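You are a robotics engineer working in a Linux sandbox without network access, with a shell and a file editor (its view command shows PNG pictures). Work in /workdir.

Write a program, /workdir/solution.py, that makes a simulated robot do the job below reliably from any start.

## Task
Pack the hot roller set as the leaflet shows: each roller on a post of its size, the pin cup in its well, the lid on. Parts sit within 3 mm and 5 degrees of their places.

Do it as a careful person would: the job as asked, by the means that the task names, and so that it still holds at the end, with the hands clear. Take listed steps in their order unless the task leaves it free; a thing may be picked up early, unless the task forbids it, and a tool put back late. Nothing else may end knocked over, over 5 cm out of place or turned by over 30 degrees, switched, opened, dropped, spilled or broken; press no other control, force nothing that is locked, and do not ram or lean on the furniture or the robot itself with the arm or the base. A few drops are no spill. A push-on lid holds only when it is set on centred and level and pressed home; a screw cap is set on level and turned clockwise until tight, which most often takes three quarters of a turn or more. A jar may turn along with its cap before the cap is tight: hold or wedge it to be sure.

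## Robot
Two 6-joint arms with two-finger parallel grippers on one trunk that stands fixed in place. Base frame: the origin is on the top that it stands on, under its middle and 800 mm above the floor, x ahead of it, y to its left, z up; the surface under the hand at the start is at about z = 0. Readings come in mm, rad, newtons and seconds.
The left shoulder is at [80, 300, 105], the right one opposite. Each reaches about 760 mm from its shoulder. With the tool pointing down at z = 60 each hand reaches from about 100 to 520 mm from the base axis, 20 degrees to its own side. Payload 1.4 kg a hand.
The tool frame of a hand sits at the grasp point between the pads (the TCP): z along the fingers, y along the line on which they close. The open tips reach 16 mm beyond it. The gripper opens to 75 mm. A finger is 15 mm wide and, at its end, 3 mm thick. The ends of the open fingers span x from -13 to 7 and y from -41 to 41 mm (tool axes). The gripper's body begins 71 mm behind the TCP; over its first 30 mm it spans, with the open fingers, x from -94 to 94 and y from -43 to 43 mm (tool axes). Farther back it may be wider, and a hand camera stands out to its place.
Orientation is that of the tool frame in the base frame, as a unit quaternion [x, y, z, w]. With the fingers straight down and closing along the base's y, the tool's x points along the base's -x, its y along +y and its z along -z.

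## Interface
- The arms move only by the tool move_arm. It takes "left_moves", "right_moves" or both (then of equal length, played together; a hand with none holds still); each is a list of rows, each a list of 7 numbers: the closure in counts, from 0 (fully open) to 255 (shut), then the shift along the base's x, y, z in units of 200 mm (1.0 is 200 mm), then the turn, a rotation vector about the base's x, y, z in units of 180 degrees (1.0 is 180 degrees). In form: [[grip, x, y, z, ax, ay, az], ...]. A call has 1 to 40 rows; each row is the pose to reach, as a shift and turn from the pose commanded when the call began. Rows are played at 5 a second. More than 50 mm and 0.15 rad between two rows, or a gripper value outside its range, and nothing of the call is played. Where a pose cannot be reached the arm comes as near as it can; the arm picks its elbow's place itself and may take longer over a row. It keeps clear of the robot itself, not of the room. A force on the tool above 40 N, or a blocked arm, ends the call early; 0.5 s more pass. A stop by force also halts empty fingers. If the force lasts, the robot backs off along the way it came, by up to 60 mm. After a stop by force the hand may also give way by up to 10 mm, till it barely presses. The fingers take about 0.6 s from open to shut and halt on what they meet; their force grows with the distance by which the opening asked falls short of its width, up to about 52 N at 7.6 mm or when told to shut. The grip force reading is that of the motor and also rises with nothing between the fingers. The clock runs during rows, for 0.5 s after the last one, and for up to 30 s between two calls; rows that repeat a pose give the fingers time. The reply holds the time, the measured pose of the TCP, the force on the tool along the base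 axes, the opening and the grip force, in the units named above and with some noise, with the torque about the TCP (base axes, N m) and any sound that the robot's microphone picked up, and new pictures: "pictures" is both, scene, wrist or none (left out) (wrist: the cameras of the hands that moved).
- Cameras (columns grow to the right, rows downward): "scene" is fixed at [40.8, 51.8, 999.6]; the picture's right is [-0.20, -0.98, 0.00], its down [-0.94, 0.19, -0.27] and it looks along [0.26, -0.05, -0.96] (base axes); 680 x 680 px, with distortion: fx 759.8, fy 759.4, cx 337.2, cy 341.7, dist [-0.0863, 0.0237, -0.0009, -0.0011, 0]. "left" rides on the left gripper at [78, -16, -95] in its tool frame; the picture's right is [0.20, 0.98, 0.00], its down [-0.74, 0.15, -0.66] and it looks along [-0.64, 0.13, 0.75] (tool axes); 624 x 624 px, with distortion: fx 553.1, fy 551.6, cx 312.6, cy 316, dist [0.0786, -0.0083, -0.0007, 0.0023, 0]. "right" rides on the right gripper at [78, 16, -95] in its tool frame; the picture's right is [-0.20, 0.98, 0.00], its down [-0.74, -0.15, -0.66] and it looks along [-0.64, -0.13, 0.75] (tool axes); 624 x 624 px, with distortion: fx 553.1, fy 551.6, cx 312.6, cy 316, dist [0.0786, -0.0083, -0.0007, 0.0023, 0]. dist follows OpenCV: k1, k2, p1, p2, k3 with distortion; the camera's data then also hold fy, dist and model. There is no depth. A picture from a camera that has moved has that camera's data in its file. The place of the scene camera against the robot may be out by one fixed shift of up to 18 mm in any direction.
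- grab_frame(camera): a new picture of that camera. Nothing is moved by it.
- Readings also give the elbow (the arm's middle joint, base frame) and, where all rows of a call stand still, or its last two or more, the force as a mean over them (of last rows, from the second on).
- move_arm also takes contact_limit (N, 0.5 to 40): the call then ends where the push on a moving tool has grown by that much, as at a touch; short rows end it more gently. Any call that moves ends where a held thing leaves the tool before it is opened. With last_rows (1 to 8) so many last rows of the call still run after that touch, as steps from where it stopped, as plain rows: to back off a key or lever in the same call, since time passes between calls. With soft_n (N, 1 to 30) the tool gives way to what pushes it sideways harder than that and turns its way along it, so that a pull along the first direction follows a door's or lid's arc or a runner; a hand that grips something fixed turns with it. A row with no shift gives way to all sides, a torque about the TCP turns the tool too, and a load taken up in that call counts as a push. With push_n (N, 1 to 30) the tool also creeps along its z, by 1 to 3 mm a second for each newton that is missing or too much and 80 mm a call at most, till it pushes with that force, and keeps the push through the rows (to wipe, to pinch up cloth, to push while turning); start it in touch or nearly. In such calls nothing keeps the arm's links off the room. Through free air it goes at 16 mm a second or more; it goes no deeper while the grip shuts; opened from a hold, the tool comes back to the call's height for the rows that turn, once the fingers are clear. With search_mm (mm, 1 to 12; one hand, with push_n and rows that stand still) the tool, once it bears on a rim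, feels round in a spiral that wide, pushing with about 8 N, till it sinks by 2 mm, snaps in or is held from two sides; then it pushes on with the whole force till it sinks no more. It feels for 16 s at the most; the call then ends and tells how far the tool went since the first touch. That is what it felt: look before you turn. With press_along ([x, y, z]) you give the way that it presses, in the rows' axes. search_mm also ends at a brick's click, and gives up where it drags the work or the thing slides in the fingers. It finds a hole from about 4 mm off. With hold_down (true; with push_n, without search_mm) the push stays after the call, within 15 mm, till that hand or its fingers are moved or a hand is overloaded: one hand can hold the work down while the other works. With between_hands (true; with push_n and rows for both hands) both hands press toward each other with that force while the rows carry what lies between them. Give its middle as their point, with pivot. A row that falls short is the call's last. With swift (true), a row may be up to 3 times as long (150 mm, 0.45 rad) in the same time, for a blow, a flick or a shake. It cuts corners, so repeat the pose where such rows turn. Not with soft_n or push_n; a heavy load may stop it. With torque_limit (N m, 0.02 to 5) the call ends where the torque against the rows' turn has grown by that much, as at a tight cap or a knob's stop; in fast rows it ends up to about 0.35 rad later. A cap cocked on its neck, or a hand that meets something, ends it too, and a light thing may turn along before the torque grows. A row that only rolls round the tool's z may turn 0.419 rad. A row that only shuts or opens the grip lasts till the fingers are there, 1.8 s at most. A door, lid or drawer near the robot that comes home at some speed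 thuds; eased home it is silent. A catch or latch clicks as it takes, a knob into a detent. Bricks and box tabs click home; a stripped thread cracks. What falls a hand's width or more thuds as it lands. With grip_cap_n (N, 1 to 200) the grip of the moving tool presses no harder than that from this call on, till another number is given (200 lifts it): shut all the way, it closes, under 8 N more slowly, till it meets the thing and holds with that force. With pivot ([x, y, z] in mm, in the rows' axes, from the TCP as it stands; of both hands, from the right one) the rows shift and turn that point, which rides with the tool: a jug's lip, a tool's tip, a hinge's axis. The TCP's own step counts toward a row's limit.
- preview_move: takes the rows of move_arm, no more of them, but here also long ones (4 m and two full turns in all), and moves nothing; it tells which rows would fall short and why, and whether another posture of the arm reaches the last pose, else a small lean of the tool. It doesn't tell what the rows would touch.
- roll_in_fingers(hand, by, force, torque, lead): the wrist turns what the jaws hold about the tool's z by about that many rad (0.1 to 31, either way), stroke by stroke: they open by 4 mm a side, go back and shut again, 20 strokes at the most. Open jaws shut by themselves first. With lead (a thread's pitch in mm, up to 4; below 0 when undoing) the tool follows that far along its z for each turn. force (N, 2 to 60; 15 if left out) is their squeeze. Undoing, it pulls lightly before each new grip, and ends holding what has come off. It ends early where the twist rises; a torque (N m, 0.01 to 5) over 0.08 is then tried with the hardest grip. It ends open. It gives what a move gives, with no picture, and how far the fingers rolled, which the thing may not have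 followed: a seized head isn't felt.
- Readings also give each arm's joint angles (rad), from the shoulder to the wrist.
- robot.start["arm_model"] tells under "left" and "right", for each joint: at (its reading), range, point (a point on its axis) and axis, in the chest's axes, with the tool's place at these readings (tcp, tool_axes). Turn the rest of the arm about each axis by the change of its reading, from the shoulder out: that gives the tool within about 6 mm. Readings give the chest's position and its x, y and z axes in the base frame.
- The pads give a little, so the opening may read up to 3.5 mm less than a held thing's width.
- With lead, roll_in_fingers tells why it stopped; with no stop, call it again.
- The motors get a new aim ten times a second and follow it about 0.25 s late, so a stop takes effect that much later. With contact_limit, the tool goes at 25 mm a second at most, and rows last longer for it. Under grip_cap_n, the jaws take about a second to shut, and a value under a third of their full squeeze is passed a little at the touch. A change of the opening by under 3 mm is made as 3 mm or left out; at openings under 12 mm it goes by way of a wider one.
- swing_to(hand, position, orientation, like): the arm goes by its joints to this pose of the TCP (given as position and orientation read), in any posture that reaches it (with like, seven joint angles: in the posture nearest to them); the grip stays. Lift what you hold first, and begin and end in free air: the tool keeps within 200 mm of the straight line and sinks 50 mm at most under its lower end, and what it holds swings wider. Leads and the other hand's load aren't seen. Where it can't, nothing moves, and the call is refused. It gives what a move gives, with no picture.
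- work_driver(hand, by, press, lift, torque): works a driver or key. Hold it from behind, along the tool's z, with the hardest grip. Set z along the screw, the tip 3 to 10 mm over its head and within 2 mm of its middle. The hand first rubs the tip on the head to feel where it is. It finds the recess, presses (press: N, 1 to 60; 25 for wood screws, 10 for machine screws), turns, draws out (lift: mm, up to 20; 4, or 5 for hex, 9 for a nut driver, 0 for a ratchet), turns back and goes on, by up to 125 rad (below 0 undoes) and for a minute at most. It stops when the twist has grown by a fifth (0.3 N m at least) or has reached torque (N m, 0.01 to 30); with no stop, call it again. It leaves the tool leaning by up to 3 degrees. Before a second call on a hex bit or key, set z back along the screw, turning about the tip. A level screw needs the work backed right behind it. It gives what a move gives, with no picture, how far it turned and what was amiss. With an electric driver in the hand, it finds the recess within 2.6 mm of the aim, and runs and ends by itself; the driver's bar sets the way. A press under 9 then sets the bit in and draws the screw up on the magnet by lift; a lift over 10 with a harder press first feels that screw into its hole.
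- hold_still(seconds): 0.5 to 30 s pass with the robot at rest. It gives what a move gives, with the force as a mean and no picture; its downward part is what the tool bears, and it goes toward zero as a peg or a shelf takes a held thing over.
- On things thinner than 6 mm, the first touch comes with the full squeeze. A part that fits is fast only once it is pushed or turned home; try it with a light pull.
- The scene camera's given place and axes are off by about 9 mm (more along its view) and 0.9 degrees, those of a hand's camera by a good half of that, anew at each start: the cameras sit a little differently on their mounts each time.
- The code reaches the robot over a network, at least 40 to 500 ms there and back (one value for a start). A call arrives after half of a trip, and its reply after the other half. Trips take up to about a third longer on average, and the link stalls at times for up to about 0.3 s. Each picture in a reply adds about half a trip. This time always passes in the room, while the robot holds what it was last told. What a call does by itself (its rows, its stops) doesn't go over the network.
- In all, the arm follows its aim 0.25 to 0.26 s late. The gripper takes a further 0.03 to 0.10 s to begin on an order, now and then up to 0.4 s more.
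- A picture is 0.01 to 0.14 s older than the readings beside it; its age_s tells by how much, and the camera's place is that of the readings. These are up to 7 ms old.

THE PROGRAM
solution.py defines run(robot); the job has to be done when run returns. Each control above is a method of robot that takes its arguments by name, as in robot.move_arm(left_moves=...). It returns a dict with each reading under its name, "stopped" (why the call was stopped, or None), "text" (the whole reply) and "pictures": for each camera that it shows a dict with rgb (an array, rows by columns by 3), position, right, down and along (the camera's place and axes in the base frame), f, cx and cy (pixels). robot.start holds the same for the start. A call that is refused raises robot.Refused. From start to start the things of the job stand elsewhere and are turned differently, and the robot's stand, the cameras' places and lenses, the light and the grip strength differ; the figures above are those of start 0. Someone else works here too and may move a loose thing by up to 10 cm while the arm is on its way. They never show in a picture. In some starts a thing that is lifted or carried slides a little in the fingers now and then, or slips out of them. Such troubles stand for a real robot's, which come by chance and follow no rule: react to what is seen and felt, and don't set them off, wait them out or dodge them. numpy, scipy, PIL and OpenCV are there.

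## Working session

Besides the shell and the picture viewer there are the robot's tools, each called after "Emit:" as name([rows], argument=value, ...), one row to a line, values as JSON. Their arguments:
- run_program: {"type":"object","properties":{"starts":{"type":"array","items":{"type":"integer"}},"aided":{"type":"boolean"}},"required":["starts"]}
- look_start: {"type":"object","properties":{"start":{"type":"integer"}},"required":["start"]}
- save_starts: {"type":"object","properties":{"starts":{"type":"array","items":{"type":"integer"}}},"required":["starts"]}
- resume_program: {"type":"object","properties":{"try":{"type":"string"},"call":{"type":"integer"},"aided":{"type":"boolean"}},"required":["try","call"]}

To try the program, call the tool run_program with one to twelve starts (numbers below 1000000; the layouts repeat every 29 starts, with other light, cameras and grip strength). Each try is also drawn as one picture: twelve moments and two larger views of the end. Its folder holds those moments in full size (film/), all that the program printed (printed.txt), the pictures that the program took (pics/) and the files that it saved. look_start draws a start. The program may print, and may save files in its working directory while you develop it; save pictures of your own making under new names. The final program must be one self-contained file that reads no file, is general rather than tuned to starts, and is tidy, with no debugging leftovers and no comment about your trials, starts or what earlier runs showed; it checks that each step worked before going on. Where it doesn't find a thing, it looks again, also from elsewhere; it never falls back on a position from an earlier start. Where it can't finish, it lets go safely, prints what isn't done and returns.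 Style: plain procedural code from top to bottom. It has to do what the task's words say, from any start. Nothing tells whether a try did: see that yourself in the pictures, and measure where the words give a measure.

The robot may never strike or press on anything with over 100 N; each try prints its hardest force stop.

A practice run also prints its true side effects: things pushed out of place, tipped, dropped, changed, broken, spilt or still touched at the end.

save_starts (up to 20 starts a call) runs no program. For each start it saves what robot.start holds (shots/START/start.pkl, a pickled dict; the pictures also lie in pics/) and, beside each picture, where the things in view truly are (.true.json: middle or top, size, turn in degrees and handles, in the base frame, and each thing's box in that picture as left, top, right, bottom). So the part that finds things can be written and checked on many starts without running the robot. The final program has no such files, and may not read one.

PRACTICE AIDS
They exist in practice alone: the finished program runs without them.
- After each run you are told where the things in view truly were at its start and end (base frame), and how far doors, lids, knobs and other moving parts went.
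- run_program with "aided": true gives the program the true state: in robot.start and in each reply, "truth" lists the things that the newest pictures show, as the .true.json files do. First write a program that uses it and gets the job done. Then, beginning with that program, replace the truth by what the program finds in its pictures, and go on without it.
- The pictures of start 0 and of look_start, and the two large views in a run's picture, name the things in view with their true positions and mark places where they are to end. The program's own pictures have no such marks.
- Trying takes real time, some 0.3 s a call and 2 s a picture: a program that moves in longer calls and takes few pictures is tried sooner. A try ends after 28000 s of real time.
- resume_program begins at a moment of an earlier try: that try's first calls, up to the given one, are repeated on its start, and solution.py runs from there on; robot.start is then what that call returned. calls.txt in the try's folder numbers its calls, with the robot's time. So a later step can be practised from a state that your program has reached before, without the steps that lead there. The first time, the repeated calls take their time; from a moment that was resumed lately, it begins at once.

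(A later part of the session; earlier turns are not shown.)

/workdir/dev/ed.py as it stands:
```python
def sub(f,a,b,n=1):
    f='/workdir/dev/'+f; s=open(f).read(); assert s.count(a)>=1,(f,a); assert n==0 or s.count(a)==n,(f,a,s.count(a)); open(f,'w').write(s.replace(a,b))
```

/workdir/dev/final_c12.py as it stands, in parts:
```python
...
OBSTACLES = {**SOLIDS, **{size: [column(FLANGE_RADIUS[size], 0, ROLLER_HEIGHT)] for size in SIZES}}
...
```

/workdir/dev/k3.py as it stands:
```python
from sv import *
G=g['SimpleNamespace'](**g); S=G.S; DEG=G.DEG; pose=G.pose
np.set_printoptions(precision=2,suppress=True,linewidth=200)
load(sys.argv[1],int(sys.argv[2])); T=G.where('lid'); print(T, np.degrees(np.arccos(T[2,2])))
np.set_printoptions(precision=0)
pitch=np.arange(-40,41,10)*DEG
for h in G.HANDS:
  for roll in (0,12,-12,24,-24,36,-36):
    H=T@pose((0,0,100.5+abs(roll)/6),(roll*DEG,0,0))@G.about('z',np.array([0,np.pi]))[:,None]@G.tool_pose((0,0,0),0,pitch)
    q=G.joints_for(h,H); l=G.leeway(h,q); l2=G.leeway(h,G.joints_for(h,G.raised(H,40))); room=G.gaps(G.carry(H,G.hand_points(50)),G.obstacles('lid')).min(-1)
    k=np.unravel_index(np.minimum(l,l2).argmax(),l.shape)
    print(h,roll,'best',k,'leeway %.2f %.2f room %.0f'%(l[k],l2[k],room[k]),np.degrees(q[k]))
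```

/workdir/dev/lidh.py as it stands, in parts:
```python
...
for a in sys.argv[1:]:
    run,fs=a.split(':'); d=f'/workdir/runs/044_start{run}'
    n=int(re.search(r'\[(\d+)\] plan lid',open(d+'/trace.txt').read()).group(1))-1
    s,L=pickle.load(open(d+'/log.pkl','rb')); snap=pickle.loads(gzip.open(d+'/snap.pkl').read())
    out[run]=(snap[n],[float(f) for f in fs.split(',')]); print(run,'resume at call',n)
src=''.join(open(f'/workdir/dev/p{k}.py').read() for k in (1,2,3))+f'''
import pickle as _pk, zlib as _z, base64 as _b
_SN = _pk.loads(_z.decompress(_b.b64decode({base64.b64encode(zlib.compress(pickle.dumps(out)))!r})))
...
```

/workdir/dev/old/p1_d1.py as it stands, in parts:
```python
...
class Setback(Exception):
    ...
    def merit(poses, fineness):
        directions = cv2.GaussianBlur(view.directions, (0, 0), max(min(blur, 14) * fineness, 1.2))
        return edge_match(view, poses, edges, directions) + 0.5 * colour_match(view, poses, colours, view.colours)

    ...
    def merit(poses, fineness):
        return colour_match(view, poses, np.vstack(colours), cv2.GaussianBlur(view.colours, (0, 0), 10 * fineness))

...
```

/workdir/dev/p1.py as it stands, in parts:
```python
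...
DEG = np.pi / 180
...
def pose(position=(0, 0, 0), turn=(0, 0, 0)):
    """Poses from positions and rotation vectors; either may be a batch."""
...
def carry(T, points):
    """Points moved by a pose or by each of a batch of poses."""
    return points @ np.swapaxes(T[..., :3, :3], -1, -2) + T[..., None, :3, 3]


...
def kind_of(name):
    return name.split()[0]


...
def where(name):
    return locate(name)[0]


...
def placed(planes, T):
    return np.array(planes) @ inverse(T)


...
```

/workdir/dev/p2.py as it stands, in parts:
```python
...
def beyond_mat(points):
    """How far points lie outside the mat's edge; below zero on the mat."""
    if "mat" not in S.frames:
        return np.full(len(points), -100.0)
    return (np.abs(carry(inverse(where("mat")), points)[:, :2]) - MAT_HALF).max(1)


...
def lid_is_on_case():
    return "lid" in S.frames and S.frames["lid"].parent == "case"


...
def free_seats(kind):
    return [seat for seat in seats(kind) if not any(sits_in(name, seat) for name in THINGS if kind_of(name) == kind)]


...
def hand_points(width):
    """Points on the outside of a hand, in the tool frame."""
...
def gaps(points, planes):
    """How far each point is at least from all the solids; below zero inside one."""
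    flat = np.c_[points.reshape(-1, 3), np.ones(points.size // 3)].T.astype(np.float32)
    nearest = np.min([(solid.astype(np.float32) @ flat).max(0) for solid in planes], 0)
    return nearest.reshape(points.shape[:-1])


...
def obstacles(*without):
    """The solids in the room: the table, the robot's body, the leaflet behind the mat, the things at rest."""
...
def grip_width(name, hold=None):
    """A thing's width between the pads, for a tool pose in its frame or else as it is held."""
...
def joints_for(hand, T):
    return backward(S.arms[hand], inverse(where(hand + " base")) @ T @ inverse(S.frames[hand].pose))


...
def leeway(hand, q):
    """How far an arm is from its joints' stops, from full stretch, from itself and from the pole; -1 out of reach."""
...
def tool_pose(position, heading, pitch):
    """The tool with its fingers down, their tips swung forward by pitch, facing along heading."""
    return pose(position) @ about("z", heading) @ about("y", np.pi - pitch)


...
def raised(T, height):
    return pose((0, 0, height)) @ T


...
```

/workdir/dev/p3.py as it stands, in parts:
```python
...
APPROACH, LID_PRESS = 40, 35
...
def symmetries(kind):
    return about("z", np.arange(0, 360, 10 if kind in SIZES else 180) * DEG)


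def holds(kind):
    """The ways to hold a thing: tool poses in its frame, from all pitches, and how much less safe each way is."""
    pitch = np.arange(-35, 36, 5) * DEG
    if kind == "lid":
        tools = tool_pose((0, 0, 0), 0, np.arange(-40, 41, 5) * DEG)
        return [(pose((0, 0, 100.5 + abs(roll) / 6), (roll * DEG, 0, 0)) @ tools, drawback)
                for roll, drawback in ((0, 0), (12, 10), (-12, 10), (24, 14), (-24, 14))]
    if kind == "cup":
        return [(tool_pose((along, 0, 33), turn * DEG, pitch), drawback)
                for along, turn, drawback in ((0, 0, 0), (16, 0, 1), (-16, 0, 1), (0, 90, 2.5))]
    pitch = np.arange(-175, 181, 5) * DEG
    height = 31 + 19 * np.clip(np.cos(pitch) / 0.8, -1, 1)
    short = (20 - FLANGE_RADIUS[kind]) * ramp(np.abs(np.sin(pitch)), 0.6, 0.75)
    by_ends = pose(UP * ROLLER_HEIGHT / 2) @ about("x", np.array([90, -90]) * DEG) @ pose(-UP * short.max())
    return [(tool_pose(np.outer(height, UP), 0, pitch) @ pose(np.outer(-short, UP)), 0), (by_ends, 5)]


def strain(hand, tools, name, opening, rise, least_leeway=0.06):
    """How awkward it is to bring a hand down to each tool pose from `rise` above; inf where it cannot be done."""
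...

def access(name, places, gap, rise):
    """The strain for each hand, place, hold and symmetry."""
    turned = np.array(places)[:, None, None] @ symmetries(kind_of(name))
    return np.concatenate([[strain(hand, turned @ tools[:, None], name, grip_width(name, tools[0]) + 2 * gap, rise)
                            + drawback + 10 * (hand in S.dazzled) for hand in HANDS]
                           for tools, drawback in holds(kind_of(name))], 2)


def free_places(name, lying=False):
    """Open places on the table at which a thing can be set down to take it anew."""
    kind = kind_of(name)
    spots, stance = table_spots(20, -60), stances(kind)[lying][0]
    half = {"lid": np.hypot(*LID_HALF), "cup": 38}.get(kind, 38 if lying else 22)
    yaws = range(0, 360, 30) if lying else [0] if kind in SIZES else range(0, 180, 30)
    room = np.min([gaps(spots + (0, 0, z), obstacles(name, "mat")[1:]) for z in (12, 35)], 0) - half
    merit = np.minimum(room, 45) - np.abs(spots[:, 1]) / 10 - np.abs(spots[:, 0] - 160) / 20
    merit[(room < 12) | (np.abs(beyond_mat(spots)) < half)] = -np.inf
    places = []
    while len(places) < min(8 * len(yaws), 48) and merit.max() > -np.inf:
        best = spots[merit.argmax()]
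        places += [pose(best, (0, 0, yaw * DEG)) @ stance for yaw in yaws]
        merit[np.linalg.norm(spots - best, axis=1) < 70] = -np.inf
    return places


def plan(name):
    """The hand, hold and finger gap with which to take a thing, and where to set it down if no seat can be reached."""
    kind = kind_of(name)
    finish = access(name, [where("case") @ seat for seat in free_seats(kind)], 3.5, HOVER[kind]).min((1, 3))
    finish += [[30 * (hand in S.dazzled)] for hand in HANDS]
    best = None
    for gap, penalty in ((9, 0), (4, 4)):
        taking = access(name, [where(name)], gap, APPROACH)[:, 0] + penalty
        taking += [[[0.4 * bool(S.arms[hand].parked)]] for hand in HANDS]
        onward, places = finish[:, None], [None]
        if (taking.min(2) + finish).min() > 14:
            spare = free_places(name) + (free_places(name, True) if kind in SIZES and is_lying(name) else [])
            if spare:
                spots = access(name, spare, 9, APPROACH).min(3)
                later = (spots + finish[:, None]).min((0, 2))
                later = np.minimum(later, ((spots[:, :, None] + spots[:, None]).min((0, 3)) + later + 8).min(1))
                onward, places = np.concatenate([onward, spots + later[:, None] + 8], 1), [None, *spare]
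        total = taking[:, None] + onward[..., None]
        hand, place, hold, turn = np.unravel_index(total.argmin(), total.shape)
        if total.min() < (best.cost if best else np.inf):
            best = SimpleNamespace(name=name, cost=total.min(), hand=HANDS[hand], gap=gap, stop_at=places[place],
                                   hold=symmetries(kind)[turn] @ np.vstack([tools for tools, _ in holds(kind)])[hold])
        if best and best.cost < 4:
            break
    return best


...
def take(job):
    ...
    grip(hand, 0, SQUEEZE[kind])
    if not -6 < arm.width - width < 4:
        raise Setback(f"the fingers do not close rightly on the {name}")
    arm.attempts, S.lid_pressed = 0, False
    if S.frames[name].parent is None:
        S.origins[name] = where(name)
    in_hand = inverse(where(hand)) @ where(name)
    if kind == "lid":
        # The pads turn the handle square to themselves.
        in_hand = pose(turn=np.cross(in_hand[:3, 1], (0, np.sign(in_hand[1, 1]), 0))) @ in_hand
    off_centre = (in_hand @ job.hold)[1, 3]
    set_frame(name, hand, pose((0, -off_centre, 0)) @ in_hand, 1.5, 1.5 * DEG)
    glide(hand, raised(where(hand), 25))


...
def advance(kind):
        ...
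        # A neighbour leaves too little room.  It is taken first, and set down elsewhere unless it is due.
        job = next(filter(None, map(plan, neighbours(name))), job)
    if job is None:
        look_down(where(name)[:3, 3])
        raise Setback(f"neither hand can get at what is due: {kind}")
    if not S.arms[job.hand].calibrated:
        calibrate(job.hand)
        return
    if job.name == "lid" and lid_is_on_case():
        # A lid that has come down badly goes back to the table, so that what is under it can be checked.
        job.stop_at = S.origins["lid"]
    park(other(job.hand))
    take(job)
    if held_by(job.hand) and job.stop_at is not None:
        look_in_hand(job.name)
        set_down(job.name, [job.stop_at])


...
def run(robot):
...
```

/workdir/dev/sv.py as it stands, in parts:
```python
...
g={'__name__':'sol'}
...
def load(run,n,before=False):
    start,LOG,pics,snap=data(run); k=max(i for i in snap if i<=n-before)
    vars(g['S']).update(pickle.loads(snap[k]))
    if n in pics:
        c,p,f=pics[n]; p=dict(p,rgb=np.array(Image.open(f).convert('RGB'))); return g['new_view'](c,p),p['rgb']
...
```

```bash
cd /workdir/dev; export OMP_NUM_THREADS=1 OPENBLAS_NUM_THREADS=1
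python3 - <<'E'
from ed import sub
import inspect; print(inspect.getsource(sub))
sub('p3.py','''    pitch = np.arange(-35, 36, 5) * DEG
    if kind == "lid":
        tools = tool_pose((0, 0, 0), 0, np.arange(-40, 41, 5) * DEG)
        return [(pose((0, 0, 100.5 + abs(roll) / 6), (roll * DEG, 0, 0)) @ tools, drawback)
                for roll, drawback in ((0, 0), (12, 10), (-12, 10), (24, 14), (-24, 14))]
    if kind == "cup":
        return [(tool_pose((along, 0, 33), turn * DEG, pitch), drawback)
''','''    if kind == "lid":
        tools = tool_pose((0, 0, 0), 0, np.arange(-40, 41, 5) * DEG)
        return [(pose((0, 0, 100.5 + abs(roll) / 6), (roll * DEG, 0, 0)) @ tools, drawback)
                for roll, drawback in ((0, 0), (12, 10), (-12, 10), (24, 14), (-24, 14), (36, 60), (-36, 60))]
    if kind == "cup":
        return [(tool_pose((along, 0, 33), turn * DEG, np.arange(-35, 36, 5) * DEG), drawback)
''')
E
cat > k4.py <<'E'
from sv import *
G=g['SimpleNamespace'](**g); S=G.S; DEG=G.DEG
np.set_printoptions(precision=2,suppress=True,linewidth=200)
load(sys.argv[1],int(sys.argv[2])); T=G.where('lid'); print(np.degrees(np.arccos(T[2,2])))
j=G.plan('lid'); print(j)
if j:
    P=T@j.hold; op=min(G.grip_width('lid')+2*j.gap+60*max(abs(P[2,1])-.1,0),75)
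    print('opening',op,'tool',P)
    for h in (0,5,10,20,30,40):
        print(h,G.gaps(G.carry(G.raised(P,h),G.hand_points(op)),G.placed(G.OBSTACLES['lid'],T)).min())
E
python3 k4.py 050_start132 80
```

```text
def sub(f,a,b,n=1):
    f='/workdir/dev/'+f; s=open(f).read(); assert s.count(a)>=1,(f,a); assert n==0 or s.count(a)==n,(f,a,s.count(a)); open(f,'w').write(s.replace(a,b))

59.410991459501304
None
```

```bash
cd /workdir/dev; export OMP_NUM_THREADS=1 OPENBLAS_NUM_THREADS=1; python3 k3.py 050_start132 80; cat sv.py | head -40
```

```text
[[  -0.45    0.45    0.77  336.92]
 [  -0.89   -0.23   -0.38 -187.83]
 [   0.     -0.86    0.51   76.55]
 [   0.      0.      0.      1.  ]] 59.410991459501304
left 0 best (np.int64(0), np.int64(0)) leeway -1.00 -1.00 room -26 [nan nan nan nan nan nan]
left 12 best (np.int64(0), np.int64(0)) leeway -1.00 -1.00 room -9 [nan nan nan nan nan nan]
left -12 best (np.int64(0), np.int64(0)) leeway -1.00 -1.00 room -37 [nan nan nan nan nan nan]
left 24 best (np.int64(0), np.int64(0)) leeway -1.00 -1.00 room 10 [nan nan nan nan nan nan]
left -24 best (np.int64(0), np.int64(0)) leeway -1.00 -1.00 room -38 [nan nan nan nan nan nan]
left 36 best (np.int64(0), np.int64(0)) leeway -1.00 -1.00 room 32 [nan nan nan nan nan nan]
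left -36 best (np.int64(0), np.int64(0)) leeway -1.00 -1.00 room -42 [nan nan nan nan nan nan]
right 0 best (np.int64(0), np.int64(0)) leeway -0.37 -0.51 room -26 [-14.  41.  81. 109.  39. 101.]
right 12 best (np.int64(0), np.int64(0)) leeway -0.17 -0.31 room -9 [-14.  34.  86.  98.  41. 104.]
right -12 best (np.int64(0), np.int64(0)) leeway -0.59 -0.71 room -37 [-15.  49.  77. 122.  38.  97.]
right 24 best (np.int64(0), np.int64(0)) leeway 0.04 -0.10 room 10 [-14.  27.  92.  86.  43. 107.]
right -24 best (np.int64(0), np.int64(0)) leeway -0.78 -0.89 room -38 [-15.  55.  74. 133.  38.  93.]
right 36 best (np.int64(0), np.int64(0)) leeway 0.11 0.11 room 32 [-13.  19.  99.  73.  46. 109.]
right -36 best (np.int64(0), np.int64(3)) leeway -1.00 -1.00 room -71 [nan nan nan nan nan nan]
"""snapshot viewer: sv.py [-b] run:call ...  (call = trace index just after the picture); -b shows the state before it"""
import os; os.environ['OMP_NUM_THREADS']=os.environ['OPENBLAS_NUM_THREADS']='1'
import pickle,gzip,glob,sys,numpy as np
from PIL import Image
g={'__name__':'sol'}
exec(''.join(open(f'/workdir/dev/p{k}.py').read() for k in (1,2,3)),g); exec(open('/workdir/dev/tu.py').read(),g)
_C={}
def data(run):
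    if run not in _C:
        d=glob.glob(f'/workdir/runs/{run}')[0]; start,LOG=pickle.load(open(d+'/log.pkl','rb'))
        files=sorted(glob.glob(d+'/pics/*.png'),key=lambda f:int(os.path.basename(f).split('_')[0])); q={c:[f for f in files if f.endswith(c+'.png')] for c in('left','right','scene')}
        pics={}; q={c:f[len(f)-sum(c in r['pictures'] for k,a,r in LOG):] for c,f in q.items()}
        for i,(k,a,r) in enumerate(LOG):
            for c,p in r['pictures'].items(): pics[i+1]=(c,p,q[c].pop(0))
        _C[run]=(start,LOG,pics,pickle.loads(gzip.open(d+'/snap.pkl').read()))
    return _C[run]
def load(run,n,before=False):
    start,LOG,pics,snap=data(run); k=max(i for i in snap if i<=n-before)
    vars(g['S']).update(pickle.loads(snap[k]))
    if n in pics:
        c,p,f=pics[n]; p=dict(p,rgb=np.array(Image.open(f).convert('RGB'))); return g['new_view'](c,p),p['rgb']
if __name__=='__main__':
    ims=[];lab=[]; args=[a for a in sys.argv[1:] if a[0]!='-']; run=None
    for a in args:
        if ':' in a: run,a=a.split(':')
        v,rgb=load(run,int(a),'-b' in sys.argv); ims.append(g['overlay'](v,rgb) if '-r' not in sys.argv else rgb); lab.append(f'{run}:{a}')
    g['sheet'](ims,1 if len(ims)==1 else 2 if len(ims)<5 else 3,size=900 if len(ims)==1 else 700 if len(ims)<5 else 520,labels=lab)
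```

```bash
cd /workdir/dev; export OMP_NUM_THREADS=1 OPENBLAS_NUM_THREADS=1; cat > k5.py <<'E'
from sv import *
G=g['SimpleNamespace'](**g); S=G.S; DEG=G.DEG; pose=G.pose
np.set_printoptions(precision=2,suppress=True,linewidth=200)
load(sys.argv[1],int(sys.argv[2])); T=G.where('lid')
tools,d=G.holds('lid')[5]
H=T@G.symmetries('lid')@tools[:,None]
print(H[:,0,2,2]); print(H[:,0,2,1])
for h in ['right']:
    q=G.joints_for(h,H); print(G.leeway(h,q).T); print(G.leeway(h,G.joints_for(h,G.raised(H,40))).T)
    print(G.strain(h,H,'lid',26,40).T)
    print(G.gaps(G.carry(H,G.hand_points(26)),G.obstacles('lid')).min(-1).T)
print(G.access('lid',[G.where('case')@s for s in G.free_seats('lid')],3.5,45).min((1,3)))
print(len(G.free_places('lid')), G.free_seats('lid'))
E
python3 k5.py 050_start132 80
```

```text
[-0.71 -0.75 -0.8  -0.83 -0.86 -0.89 -0.9  -0.91 -0.92 -0.91 -0.9  -0.89 -0.86 -0.83 -0.79 -0.75 -0.7 ]
[-0.4 -0.4 -0.4 -0.4 -0.4 -0.4 -0.4 -0.4 -0.4 -0.4 -0.4 -0.4 -0.4 -0.4 -0.4 -0.4 -0.4]
[[ 0.11  0.11  0.1   0.06 -0.01 -0.07 -0.14 -0.21 -0.28 -0.36 -0.44 -0.54 -0.64 -0.8  -1.   -1.   -1.  ]
 [-1.   -1.   -1.   -1.   -1.   -1.   -1.   -1.   -1.   -1.   -1.   -1.   -1.   -1.   -1.   -1.   -1.  ]]
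[[ 0.11  0.04 -0.03 -0.1  -0.17 -0.24 -0.31 -0.39 -0.48 -0.58 -0.7  -1.   -1.   -1.   -1.   -1.   -1.  ]
 [-1.   -1.   -1.   -1.   -1.   -1.   -1.   -1.   -1.   -1.   -1.   -1.   -1.   -1.   -1.   -1.   -1.  ]]
[[32.8  inf  inf  inf  inf  inf  inf  inf  inf  inf  inf  inf  inf  inf  inf  inf  inf]
 [ inf  inf  inf  inf  inf  inf  inf  inf  inf  inf  inf  inf  inf  inf  inf  inf  inf]]
[[ 31.58  26.89  22.37  18.04  13.93  10.09   6.54   2.79  -0.75  -3.92  -6.7   -9.05 -10.97 -12.45 -13.46 -14.   -14.47]
 [-75.12 -83.37 -90.8  -97.77 -98.08 -95.79 -99.41 -96.04 -92.21 -78.01 -75.99 -59.97 -59.68 -58.43 -54.6  -47.09 -43.06]]
[[   inf    inf    inf    inf    inf    inf    inf    inf    inf    inf    inf    inf   2.52   1.4    1.96   2.63   3.4     inf    inf    inf    inf    inf    inf    inf    inf    inf    inf    inf
   17.68  17.7   18.09  18.57  19.17  19.87    inf    inf    inf    inf    inf    inf    inf    inf    inf    inf    inf    inf    inf    inf  20.01  20.21  21.02    inf    inf    inf    inf    inf
     inf    inf    inf    inf  42.78  41.24  41.35  41.55  41.83  42.22  42.71  43.3     inf    inf    inf    inf    inf    inf    inf    inf    inf    inf    inf    inf    inf    inf    inf  46.75
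   45.51    inf    inf    inf    inf    inf    inf    inf    inf 117.84 117.11 117.07 117.1  117.2  117.37 117.63 117.98 118.43    inf    inf    inf    inf    inf    inf    inf    inf    inf    inf
     inf    inf    inf    inf    inf    inf    inf]
 [   inf    inf    inf    inf    inf    inf    inf    inf    inf    inf    inf   2.05   1.24   1.63   2.27   3.03   3.93    inf    inf    inf    inf    inf    inf    inf    inf    inf    inf    inf
     inf    inf    inf  20.6   20.59  21.51    inf    inf    inf    inf    inf    inf    inf    inf    inf  18.02  17.3   17.5   17.82  18.26  18.81  19.5   20.32    inf    inf    inf    inf    inf
     inf    inf    inf    inf    inf    inf    inf    inf    inf    inf    inf  47.83    inf    inf    inf    inf    inf    inf    inf  42.4   41.27  41.2   41.22  41.34  41.55  41.87  42.32  42.89
   43.6     inf    inf    inf    inf    inf    inf    inf    inf    inf    inf    inf    inf    inf    inf    inf    inf    inf    inf    inf    inf    inf    inf    inf 117.87 117.37 117.17 117.03
  116.96 116.97 117.06 117.25 117.54 117.96 118.51]]
0 [array([[ 0. , -1. ,  0. ,  0. ],
       [ 1. ,  0. ,  0. ,  0. ],
       [ 0. ,  0. ,  1. , 36.1],
       [ 0. ,  0. ,  0. ,  1. ]])]
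```

```bash
cd /workdir/dev; export OMP_NUM_THREADS=1 OPENBLAS_NUM_THREADS=1; for k in 1 2 3; do cp p$k.py old/p${k}_c13.py; done
python3 - <<'E'
from ed import sub
sub('p3.py','''def holds(kind):
    """The ways to hold a thing: tool poses in its frame, from all pitches, and how much less safe each way is."""
    if kind == "lid":
        tools = tool_pose((0, 0, 0), 0, np.arange(-40, 41, 5) * DEG)
        return [(pose((0, 0, 100.5 + abs(roll) / 6), (roll * DEG, 0, 0)) @ tools, drawback)
                for roll, drawback in ((0, 0), (12, 10), (-12, 10), (24, 14), (-24, 14), (36, 60), (-36, 60))]
''','''def holds(kind, lifted=False):
    """The ways to hold a thing: tool poses in its frame, from all pitches, and how much less safe each way is.

    The lid's handle can be taken askew; once lifted, it lies square between the pads.
    """
    if kind == "lid":
        tools = tool_pose((0, 0, 0), 0, np.arange(-40, 41, 5) * DEG)
        return [(pose((0, 0, 100.5 + abs(roll) / 6), (0 if lifted else roll * DEG, 0, 0)) @ tools, drawback)
                for roll, drawback in ((0, 0), (12, 13), (-12, 13), (24, 26), (-24, 26), (36, 60), (-36, 60))]
''')
sub('p3.py','''def access(name, places, gap, rise):''','''def access(name, places, gap, rise, lifted=True):''')
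sub('p3.py','''for tools, drawback in holds(kind_of(name))], 2)''','''for tools, drawback in holds(kind_of(name), lifted)], 2)''')
sub('p3.py','''access(name, [where(name)], gap, APPROACH)[:, 0] + penalty''','''access(name, [where(name)], gap, APPROACH, lifted=False)[:, 0] + penalty''')
sub('p3.py','''    merit[(room < 12) | (np.abs(beyond_mat(spots)) < half)] = -np.inf
''','''    on_edge = (beyond_mat(spots) > -min(half, 60)) & (beyond_mat(spots) < half)
    merit[(room < 12) | on_edge] = -np.inf
''')
sub('p3.py','''    if job.name == "lid" and lid_is_on_case():
''','''    if job.name == "lid" and lid_is_on_case() and job.stop_at is None:
''')
sub('p3.py','''        # The pads turn the handle square to themselves.
''','')
E
time python3 k4.py 050_start132 80; python3 k5.py 050_start132 80 | tail -5
```

```text
59.410991459501304
namespace(name='lid', cost=np.float64(169.04187244411736), hand='right', gap=9, stop_at=array([[   0.87,   -0.5 ,    0.  ,  280.  ],
       [   0.5 ,    0.87,    0.  , -380.  ],
       [   0.  ,    0.  ,    1.  ,    5.  ],
       [   0.  ,    0.  ,    0.  ,    1.  ]]), hold=array([[ -0.77,   0.  ,  -0.64,   0.  ],
       [ -0.38,   0.81,   0.45,   0.  ],
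       [  0.52,   0.59,  -0.62, 106.5 ],
       [  0.  ,   0.  ,   0.  ,   1.  ]]))
opening 53.738905731191046 tool [[   0.57    0.82    0.01  418.98]
 [   0.57   -0.41    0.71 -228.72]
 [   0.59   -0.4    -0.71  130.74]
 [   0.      0.      0.      1.  ]]
0 -6.8863525
5 -4.491287
10 -3.079956
20 2.0088196
30 7.0975647
40 12.18634
  62.75 61.49 61.63 62.27 63.03 63.93   inf   inf   inf   inf   inf   inf   inf   inf   inf   inf   inf 62.75 61.49 61.63 62.27 63.03 63.93]]
12 [array([[ 0. , -1. ,  0. ,  0. ],
       [ 1. ,  0. ,  0. ,  0. ],
       [ 0. ,  0. ,  1. , 36.1],
       [ 0. ,  0. ,  0. ,  1. ]])]
real	0m0.989s
user	0m0.891s
sys	0m0.087s
```

```bash
cd /workdir/runs; ls 050_start132; wc -l 050_start132/calls.txt; head -5 050_start132/calls.txt | cut -c1-150; sed -n 75,84p 050_start132/calls.txt | cut -c1-150;  sed -n 316,324p 050_start132/calls.txt | cut -c1-150; grep -n "^\[7[0-9]\]\|^\[8[0-2]\]" 050_start132/trace.txt | cut -c1-200
```

```text
calls.txt
film
film.png
log.pkl
pics
printed.txt
snap.pkl
solution.py
trace.txt
345 050_start132/calls.txt
1 5.0 s move_arm
2 8.9 s move_arm
3 9.0 s grab_frame
4 26.4 s move_arm
5 26.5 s grab_frame
75 222.6 s move_arm
76 222.6 s grab_frame
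77 227.2 s move_arm
78 227.2 s grab_frame
79 227.9 s preview_move
80 230.1 s move_arm
81 232.0 s move_arm
82 233.8 s move_arm
83 238.6 s move_arm
84 238.6 s grab_frame
316 717.6 s move_arm
317 719.1 s move_arm
318 720.4 s move_arm
319 720.5 s grab_frame
320 723.8 s move_arm
321 723.8 s grab_frame
322 726.8 s move_arm
323 728.3 s move_arm
324 729.7 s move_arm
93:[70] stock left camera missing  True packed 10
94:[70] SETBACK in advance neither hand can get at what is due: lid
95:[71] RECOVERED
96:[72] travel right [ 166.  -591.3  180. ] err [-0.7  0.3 -0.9  0.1  0.2  0.1] F[ 1.4 -1.8  2.2] w7.9 t710.3
97:[73] travel left [ 291.6 -103.4  311.8] err [ 1.6 -0.3 -2.  -0.1 -0.2 -0.1] F[-2.   1.9 -3.4] w74.6 t711.9
98:[74] stock left camera missing  True packed 10
99:[74] plan lid None
100:[74] plan lid None
101:[75] travel left [318.7 -82.5 299.2] err [ 0.3  0.1  1.5  0.3 -0.4  0.2] F[-3.2  1.5 -3.1] w74.6 t714.7
102:[76] stock left camera missing  True packed 10
103:[76] SETBACK in advance neither hand can get at what is due: lid
104:[77] RECOVERED
105:[78] travel right [ 166.  -591.3  180. ] err [ 0.1  0.7 -0.6 -0.1  0.5 -0. ] F[-0.1 -2.4  2.1] w7.9 t719.1
106:[79] travel left [330.5 -83.  299.5] err [ 3.1 -0.9 -5.  -0.3 -0.5 -0.1] F[-4.3  1.5 -4.8] w74.6 t720.4
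107:[80] stock left camera missing  True packed 10
108:[80] plan lid None
109:[80] plan lid None
110:[81] travel left [ 273.6 -117.2  300.7] err [ 0.3 -0.5 -2.6 -0.7  0.1 -0.2] F[-0.4  1.2 -2.3] w74.6 t723.8
111:[82] stock left camera missing  True packed 10
112:[82] SETBACK in advance neither hand can get at what is due: lid
```

```bash
cd /workdir/dev; export OMP_NUM_THREADS=1 OPENBLAS_NUM_THREADS=1
python3 - <<'E'
from ed import sub
sub('lidh.py','''    run,fs=a.split(':'); d=f'/workdir/runs/044_start{run}'
    n=int(re.search(r'\\[(\\d+)\\] plan lid',open(d+'/trace.txt').read()).group(1))-1
''','''    run,fs=a.split(':')
    if '@' in run: d='/workdir/runs/'+run.split('@')[0]; n=int(run.split('@')[1])
    else:
        d=f'/workdir/runs/044_start{run}'
        n=int(re.search(r'\\[(\\d+)\\] plan lid',open(d+'/trace.txt').read()).group(1))-1
''')
E
python3 lidh.py 050_start132@80:70,0
```

```text
050_start132@80 resume at call 80
```

Emit:
resume_program(try="050_start132", call=319)

```text
start 132: the program ran to its end; ended at 1025 s after 129 calls; force stops 0; side effects: none; picture: runs/051_start132/film.png
truly, at the start (base frame, mm): roller case middle [303.0, -50.0, 52.0], turned -90.0 degrees; large hair roller middle [223.0, 140.0, 36.0], turned -90.0 degrees; large hair roller middle [303.0, 280.0, 36.0], turned -90.0 degrees; large hair roller middle [383.0, 210.0, 36.0], turned -90.0 degrees; medium hair roller middle [72.0, 50.0, 31.0], turned 132.0 degrees; medium hair roller middle [303.0, 140.0, 36.0], turned -90.0 degrees; medium hair roller middle [383.0, 280.0, 36.0], turned -90.0 degrees; small hair roller middle [223.0, 280.0, 36.0], turned -90.0 degrees; small hair roller middle [383.0, 140.0, 36.0], turned -90.0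 degrees; small hair roller middle [303.0, 210.0, 36.0], turned -90.0 degrees; pin cup middle [181.0, 20.0, 25.0], turned -180.0 degrees; clear roller lid middle [303.0, -315.0, 58.0], turned -180.0 degrees; grey work mat middle [303.0, -50.0, 3.0], turned -90.0 degrees; roller leaflet middle [567.0, -50.0, 133.0], turned -90.0 degrees
truly, at the end (base frame, mm): roller case middle [303.0, -50.0, 52.0], turned -90.0 degrees; large hair roller middle [347.0, 35.0, 80.0], turned -81.0 degrees; large hair roller middle [347.0, -20.0, 80.0], turned -144.0 degrees; large hair roller middle [347.0, -75.0, 80.0], turned -135.0 degrees; medium hair roller middle [299.0, -75.0, 80.0], turned -163.0 degrees; medium hair roller middle [299.0, -20.0, 80.0], turned -72.0 degrees; medium hair roller middle [299.0, 35.0, 80.0], turned -110.0 degrees; small hair roller middle [257.0, 35.0, 80.0], turned 140.0 degrees; small hair roller middle [258.0, -75.0, 80.0], turned -143.0 degrees; small hair roller middle [257.0, -20.0, 80.0], turned -160.0 degrees; pin cup middle [303.0, -134.0, 69.0], turned 90.0 degrees; clear roller lid middle [304.0, -49.0, 94.0], turned -90.0 degrees; polish lid middle [230.0, -690.0, 15.0], turned -90.0 degrees; polish tin middle [230.0, -690.0, 8.0], turned -90.0 degrees; polish dauber middle [220.0, -780.0, 37.0], turned -90.0 degrees; shoe brush middle [325.0, -750.0, 20.0], turned -85.0 degrees
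Setback: the fingers do not get down beside the lid
DROP lid [ 25. -78. 139.]
Setback: the lid has left the fingers
Setback: stopped in row 5 (right hand): the held thing left the tool; the commanded pose is now the measured one
The set is packed.
calls 129 pics 24 packed 11 setbacks 3
```

```bash
cd /workdir/runs; cut -c1-200 051_start132/trace.txt | grep -v "settle\|look " | head -130
```

```text
[1] travel left [ 293.2 -105.6  306.3] err [ 0.3 -0.2 -1.  -0.7  0.1 -0.2] F[ 2.5 -2.7  2.3] w74.6 t722.0
[2] stock left camera missing  True packed 10
[2] plan lid [ 337.4 -188.2   77.2] right cost 173.2 gap 9 pitch 52 [ 280. -380.    5.    0.    0.   30.]
[2] plan lid [ 337.4 -188.2   77.2] right cost 173.2 gap 9 pitch 52 [ 280. -380.    5.    0.    0.   30.]
[4] travel left [166.  591.3 180. ] err [ 1.  -2.9 -0.2  0.1 -0.1  0.2] F[0.3 0.6 1.1] w74.6 t733.7
[5] travel right [ 421.3 -228.3  169.1] err [ 0.3 -1.2 -3.4 -0.4 -0.4 -0.1] F[-3.5  1.3 -1.2] w55.4 t738.7
[6] follow lid True ld:115/.52/.49/.3 case [  36.6 -135.5   70.8  -37.6   59.9 -103.5]
[6] stock right camera missing  True packed 10
[8]   glide  [ 419.8 -226.   128.8] err [-1.7  1.2  8.5  0.6  0.6  0.5] F[ 2.5 -2.1  3.4] w55.8 t742.5
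[8] SETBACK in take the fingers do not get down beside the lid
[10] RECOVERED
[11] travel left [166.  591.3 180. ] err [ 1.1 -1.3 -0.6  0.   0.2  0.2] F[-0.3  0.3  0.9] w74.6 t748.0
[12] travel right [ 215.6 -179.8  296. ] err [-4.8  0.2 -0.2 -0.2  0.3 -0.3] F[-0.4 -1.7 -1. ] w55.4 t752.9
[13] grip (75.0,) F[-0.3 -0.4  0.6] w74.6 t754.1
[14] stock right camera missing  True packed 10
[14] plan lid [ 330.  -182.7   67.9] right cost 110.7 gap 9 pitch 46 [ 280. -380.    5.    0.    0.   30.]
[14] plan lid [ 330.  -182.7   67.9] right cost 110.7 gap 9 pitch 46 [ 280. -380.    5.    0.    0.   30.]
[15] travel right [ 403.3 -218.7  173. ] err [ 0.1 -0.8 -1.8 -0.  -0.1  0.3] F[-1.8  0.6 -0.7] w58.7 t760.5
[16] follow lid True ld:98/.75/.44/.3 case [  28.7 -131.3   61.3  -31.1   50.  -108.1]
[16] stock right camera missing  True packed 10
[19]   glide  [ 398.8 -216.7  133.3] err [-1.1  0.4  5.7  0.9  1.   0.8] F[-0.7 -1.1  1.4] w58.7 t768.2
[28] grip (0, 45) F[-0.7  0.5  4.2] w20.5 t779.3
[29]   glide  [ 392.3 -212.7  167.1] err [ 1.3 -0.3 -8.8 -0.1 -0.4  0.1] F[-1.6  2.1 -4.2] w17.8 t781.1
[29] == take lid None [None, 'lid']
[30] follow lid True ld:60/.82/.68/.2 right [-75.9  -3.3  84.5  41.3   1.7   0. ]
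[32] travel right [ 281.  -379.4  143.6] err [-3.1 -1.8 -7.5  0.3 -2.1  0.6] F[-0.8  0.  -3.1] w17.8 t791.0
[33] follow lid True ld:55/.79/.75/.4 right [-76.1  -3.3  85.   41.3   1.7   0.1]
[34]   glide  [ 281.  -379.4  125.1] err [-1.8 -0.8 -3.6  0.4 -1.1  0.1] F[-0.1 -3.2 -1.1] w17.8 t793.1
[35]   glide PRESS [ 281.  -379.4  117.6] err [-0.4 -0.8  1.4 -0.  -0.4 -0.3] F[-1.2 -0.1  0.5] w17.8 t794.5
[36] grip (24.9,) F[ 0.   0.1 -1.1] w24.8 t795.6
[37] == set_down lid None [None, None]
[38] travel right [247.3 -71.1 269.6] err [0.4 3.2 2.  0.2 1.1 0.1] F[ 0.3 -1.1 -1.4] w24.8 t802.5
[39] grip (75.0,) F[-0.7 -0.4 -1.2] w74.9 t803.7
[40] stock right camera missing  True packed 10
[40] plan lid [ 279.3 -382.5    5. ] right cost 2.5 gap 9 pitch 20 None
[41] travel right [ 279.  -382.6  145.5] err [ 1.8  2.6  4.  -0.1 -1.  -0.2] F[ 0.5 -0.4  1.4] w36.3 t812.5
[42] follow lid True ld:113/.81/.80/.3 None [ 278.9 -381.     4.8    0.2   -0.1 -150.2]
[45]   glide  [ 278.6 -381.   105.3] err [ 0.9  1.   1.3 -0.4 -0.6 -0.1] F[ 0.7 -2.2  1.4] w36.3 t816.7
[46] grip (0, 45) F[-0.1  0.4  0.3] w17.8 t818.6
[47]   glide  [ 279.9 -380.2  131.5] err [-2.2  0.9 -4.8 -0.7  0.6  0.3] F[-0.4  0.5 -3.6] w17.8 t820.4
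[47] == take lid None [None, 'lid']
[48] DROP lid [  24.5  -78.   139.1    6.    -0.7 -101.8]
[49] grip (25.9,) F[0.9 0.4 1.5] w25.7 t828.0
[51] SETBACK in grip the lid has left the fingers
[52] grip (8.0,) F[1.  1.4 1.9] w7.9 t832.2
[53] RECOVERED
[55] travel right [ 166.  -591.3  180. ] err [-0.   0.6 -1.7 -0.2  0.6 -0.1] F[ 0.4  2.2 -2.2] w7.9 t843.9
[56] stock scene camera missing ld True packed 10
[58] travel left [281.4 -68.3 286.9] err [ 0.4 -0.1  0.5 -0.  -0.3  0.1] F[ 0.2  0.7 -0.7] w74.6 t860.0
[59] stock left camera missing ld True packed 10
[60] travel left [ 224.6 -203.6  269.2] err [ 1.4  0.3  2.5  0.2 -0.1  0.1] F[-0.9 -0.3  0.2] w74.6 t869.0
[61] find left camera ld[325,-141,62]
[61] stock left camera missing  True packed 10
[61] SEARCHED
[62] travel left [247.3 -86.8 296.1] err [-0.5  0.7 -0.6 -0.2  0.3 -0.1] F[-2.4  0.3 -1.5] w74.6 t876.2
[63] stock left camera missing  True packed 10
[63] plan lid [ 325.1 -141.1   61.6] right cost 9.5 gap 9 pitch 15 None
[65] travel left [166.  591.3 180. ] err [ 1.4 -2.1 -0.7  0.2  0.   0.1] F[0.8 0.9 1.3] w74.6 t886.6
[67] travel right [ 323.8 -181.7  193.6] err [ 0.5 -0.7  1.   0.4  0.   0.1] F[ 0.2 -0.6 -0.5] w38.0 t895.1
[68] follow lid True ld:107/.67/.62/.5 case [ 25.7 -89.7  56.4  20.5 -15.3  67.1]
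[71]   glide  [ 323.3 -180.5  153.5] err [-0.4 -0.4 -0.1 -0.2  0.1 -0.4] F[ 1.6 -1.9  1.6] w38.0 t899.2
[72] grip (0, 45) F[ 0.7 -0.5  0.5] w17.8 t901.1
[73]   glide  [ 322.8 -180.9  178.4] err [-0.5 -1.  -7.  -0.4  0.8  0.5] F[-1.1 -0.3 -3.9] w17.8 t902.9
[73] == take lid None [None, 'lid']
[74] follow lid True ld:54/.32/.29/.7 right [ 26.3  -0.2  97.3 -14.9  -0.   -0.3]
[76] travel right [ 278.8 -380.6  130.6] err [-1.   1.  -0.2 -0.2 -0.  -0.1] F[ 0.2 -1.7 -0.7] w17.8 t912.5
[77] follow lid True ld:69/.40/.28/1.0 right [ 26.5  -0.4  96.9 -14.9   0.   -0.4]
[78]   glide  [ 279.  -380.4  111.3] err [-0.9  0.8 -1.5 -0.2  0.2  0. ] F[-1.7  0.8 -4.4] w17.8 t914.8
[79]   glide PRESS [ 279.  -380.4  103.8] err [-0.9 -0.2  1.3 -0.1  0.1  0.1] F[ 0.3  1.1 -0.6] w17.8 t916.4
[80] grip (24.9,) F[ 0.6  0.4 -0.6] w24.8 t917.5
[81] == set_down lid None [None, None]
[82] travel right [240.9 -84.3 255. ] err [ 0.4 -0.8  2.7 -1.  -0.3 -0.5] F[-0.6  0.3  1. ] w24.8 t924.8
[83] grip (75.0,) F[-0.2 -0.6 -1.5] w74.9 t925.9
[84] stock right camera missing  True packed 10
[84] plan lid [ 276.4 -382.     4.8] right cost 6.5 gap 9 pitch 35 None
[85] travel right [ 275.6 -382.   145.3] err [ 0.4 -0.2  3.9  0.5 -0.2 -0.2] F[0.8 0.1 1.1] w36.3 t934.0
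[86] follow lid True ld:116/.81/.77/.3 None [ 278.2 -380.1    4.9   -0.2   -0.2   30.2]
[89]   glide  [ 277.8 -379.9  105.4] err [ 0.9  0.1  3.   0.1 -0.4 -0.1] F[-0.8  0.1  0.2] w36.3 t938.0
[90] grip (0, 45) F[ 1.  -0.6  0.7] w17.8 t940.0
[91]   glide  [ 278.6 -379.7  133.9] err [-2.8  1.8 -5.9 -0.9  0.6  0.7] F[-0.2  0.5 -3.5] w17.8 t941.7
[91] == take lid None [None, 'lid']
[92] STOPPED stopped in row 5 (right hand): the held thing left the tool; the commanded pose is now the measured one
[92] TEXT stopped in row 5 (right hand): the held thing left the tool; the commanded pose is now the measured one
[92] SETBACK in travel stopped in row 5 (right hand): the held thing left the tool; the commanded pose is now the measured one
[93] grip (8.0,) F[0.1 0.9 0.5] w7.9 t944.6
[94] RECOVERED
[95] travel right [ 166.  -591.3  180. ] err [ 0.7  1.4 -1.4 -0.4  0.3 -0.2] F[ 1.2 -0.8  1. ] w7.9 t952.9
[96] find scene camera ld[274,-375,5]
[96] stock scene camera missing  True packed 10
[96] SEARCHED
[97] travel right [274.2 -90.3 272.2] err [-0.2 -1.6  0.4 -0.6 -0.4 -0.2] F[-1.8 -0.3 -2.6] w7.9 t961.0
[98] grip (75.0,) F[ 1.3 -0.7  0.7] w74.9 t962.1
[99] stock right camera missing  True packed 10
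[99] plan lid [ 274.7 -374.7    4.9] right cost 12.6 gap 9 pitch 20 None
[100] travel right [ 274.2 -375.1  145.4] err [ 0.6  2.5  1.1 -0.2 -0.1  0. ] F[ 0.3  0.5 -0.1] w36.0 t970.8
[101] follow lid True ld:118/.81/.77/.3 None [ 274.2 -373.7    4.9    0.1   -0.2   30.9]
[104]   glide  [ 273.9 -374.   105.4] err [-0.7 -1.   1.1  0.2  0.1 -0.1] F[-2.2  2.9 -1.6] w36.0 t975.2
[105] grip (0, 45) F[ 0.2  1.4 -0.1] w17.8 t977.1
[106]   glide  [ 273.4 -375.   131.6] err [-2.6  1.1 -5.6 -1.   0.8  0.5] F[ 2.8 -0.8 -2.7] w17.8 t978.9
[106] == take lid None [None, 'lid']
[107] travel right [291.  -58.5 241.1] err [-0.2 -1.9 -5.6 -1.1  1.2  0.6] F[2.2 2.2 0.4] w17.8 t985.9
[108] follow lid True ld:73/.78/.72/.6 right [ 34.3  -0.3  94.8 -20.1  -0.    0.2]
[109] travel right [298.8 -50.2 187.3] err [ 0.1 -0.1 -5.4 -0.8  0.6  0.3] F[ 0.2  1.  -2.9] w17.8 t989.6
[110] follow lid True ld:94/.49/.26/.8 right [ 34.2  -0.3  95.  -20.   -0.1   0.2]
[111]   glide  [299.  -50.4 155.1] err [-0.6  0.8 -1.4 -0.4  0.4 -0. ] F[ 2.3  2.5 -1. ] w17.8 t992.8
[112] follow lid True ld:74/.70/.62/.5 right [ 34.1  -0.5  95.2 -19.9  -0.    0.1]
[121]   DIP [ 0.7 -0.3 -0.6  0.  -0.  -0. ] F[2.5 1.  0.8] w17.8 t1005.9
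[122]   glide PRESS [299.  -50.4 140.5] err [-0.   0.3  1.2  0.1 -0.1 -0. ] F[3.9 2.8 0.5] w17.8 t1007.0
[124]   glide  [299.  -50.4 141.5] err [ 0.8  2.   2.4  0.4 -0.7 -0.1] F[-0.7 -1.2 -2.6] w17.8 t1011.1
[125] grip (24.9,) F[-0.3 -1.2 -2. ] w24.8 t1012.3
[127] follow lid True ld:118/.74/.63/.5 case [ 0.7  1.  35.2 -0.1 -0.  89.9]
[127] == seat lid True [None, None]
[129] travel right [ 166.  -591.3  180. ] err [ 0.9 -0.   2.1 -0.2 -0.7 -0.1] F[ 0.3 -1.3  0.4] w24.8 t1024.9
[129] packed 11 cpu 55 {'case': [299.2, -50.3, 5.2, -0.0, 0.0, 0.5], 'cup': [300.5, -133.9, 49.0, -0.0, 0.2, 0.3], 'lid': [299.3, -50.3, 41.3, 0.0, 0.0, 90.5]}
```

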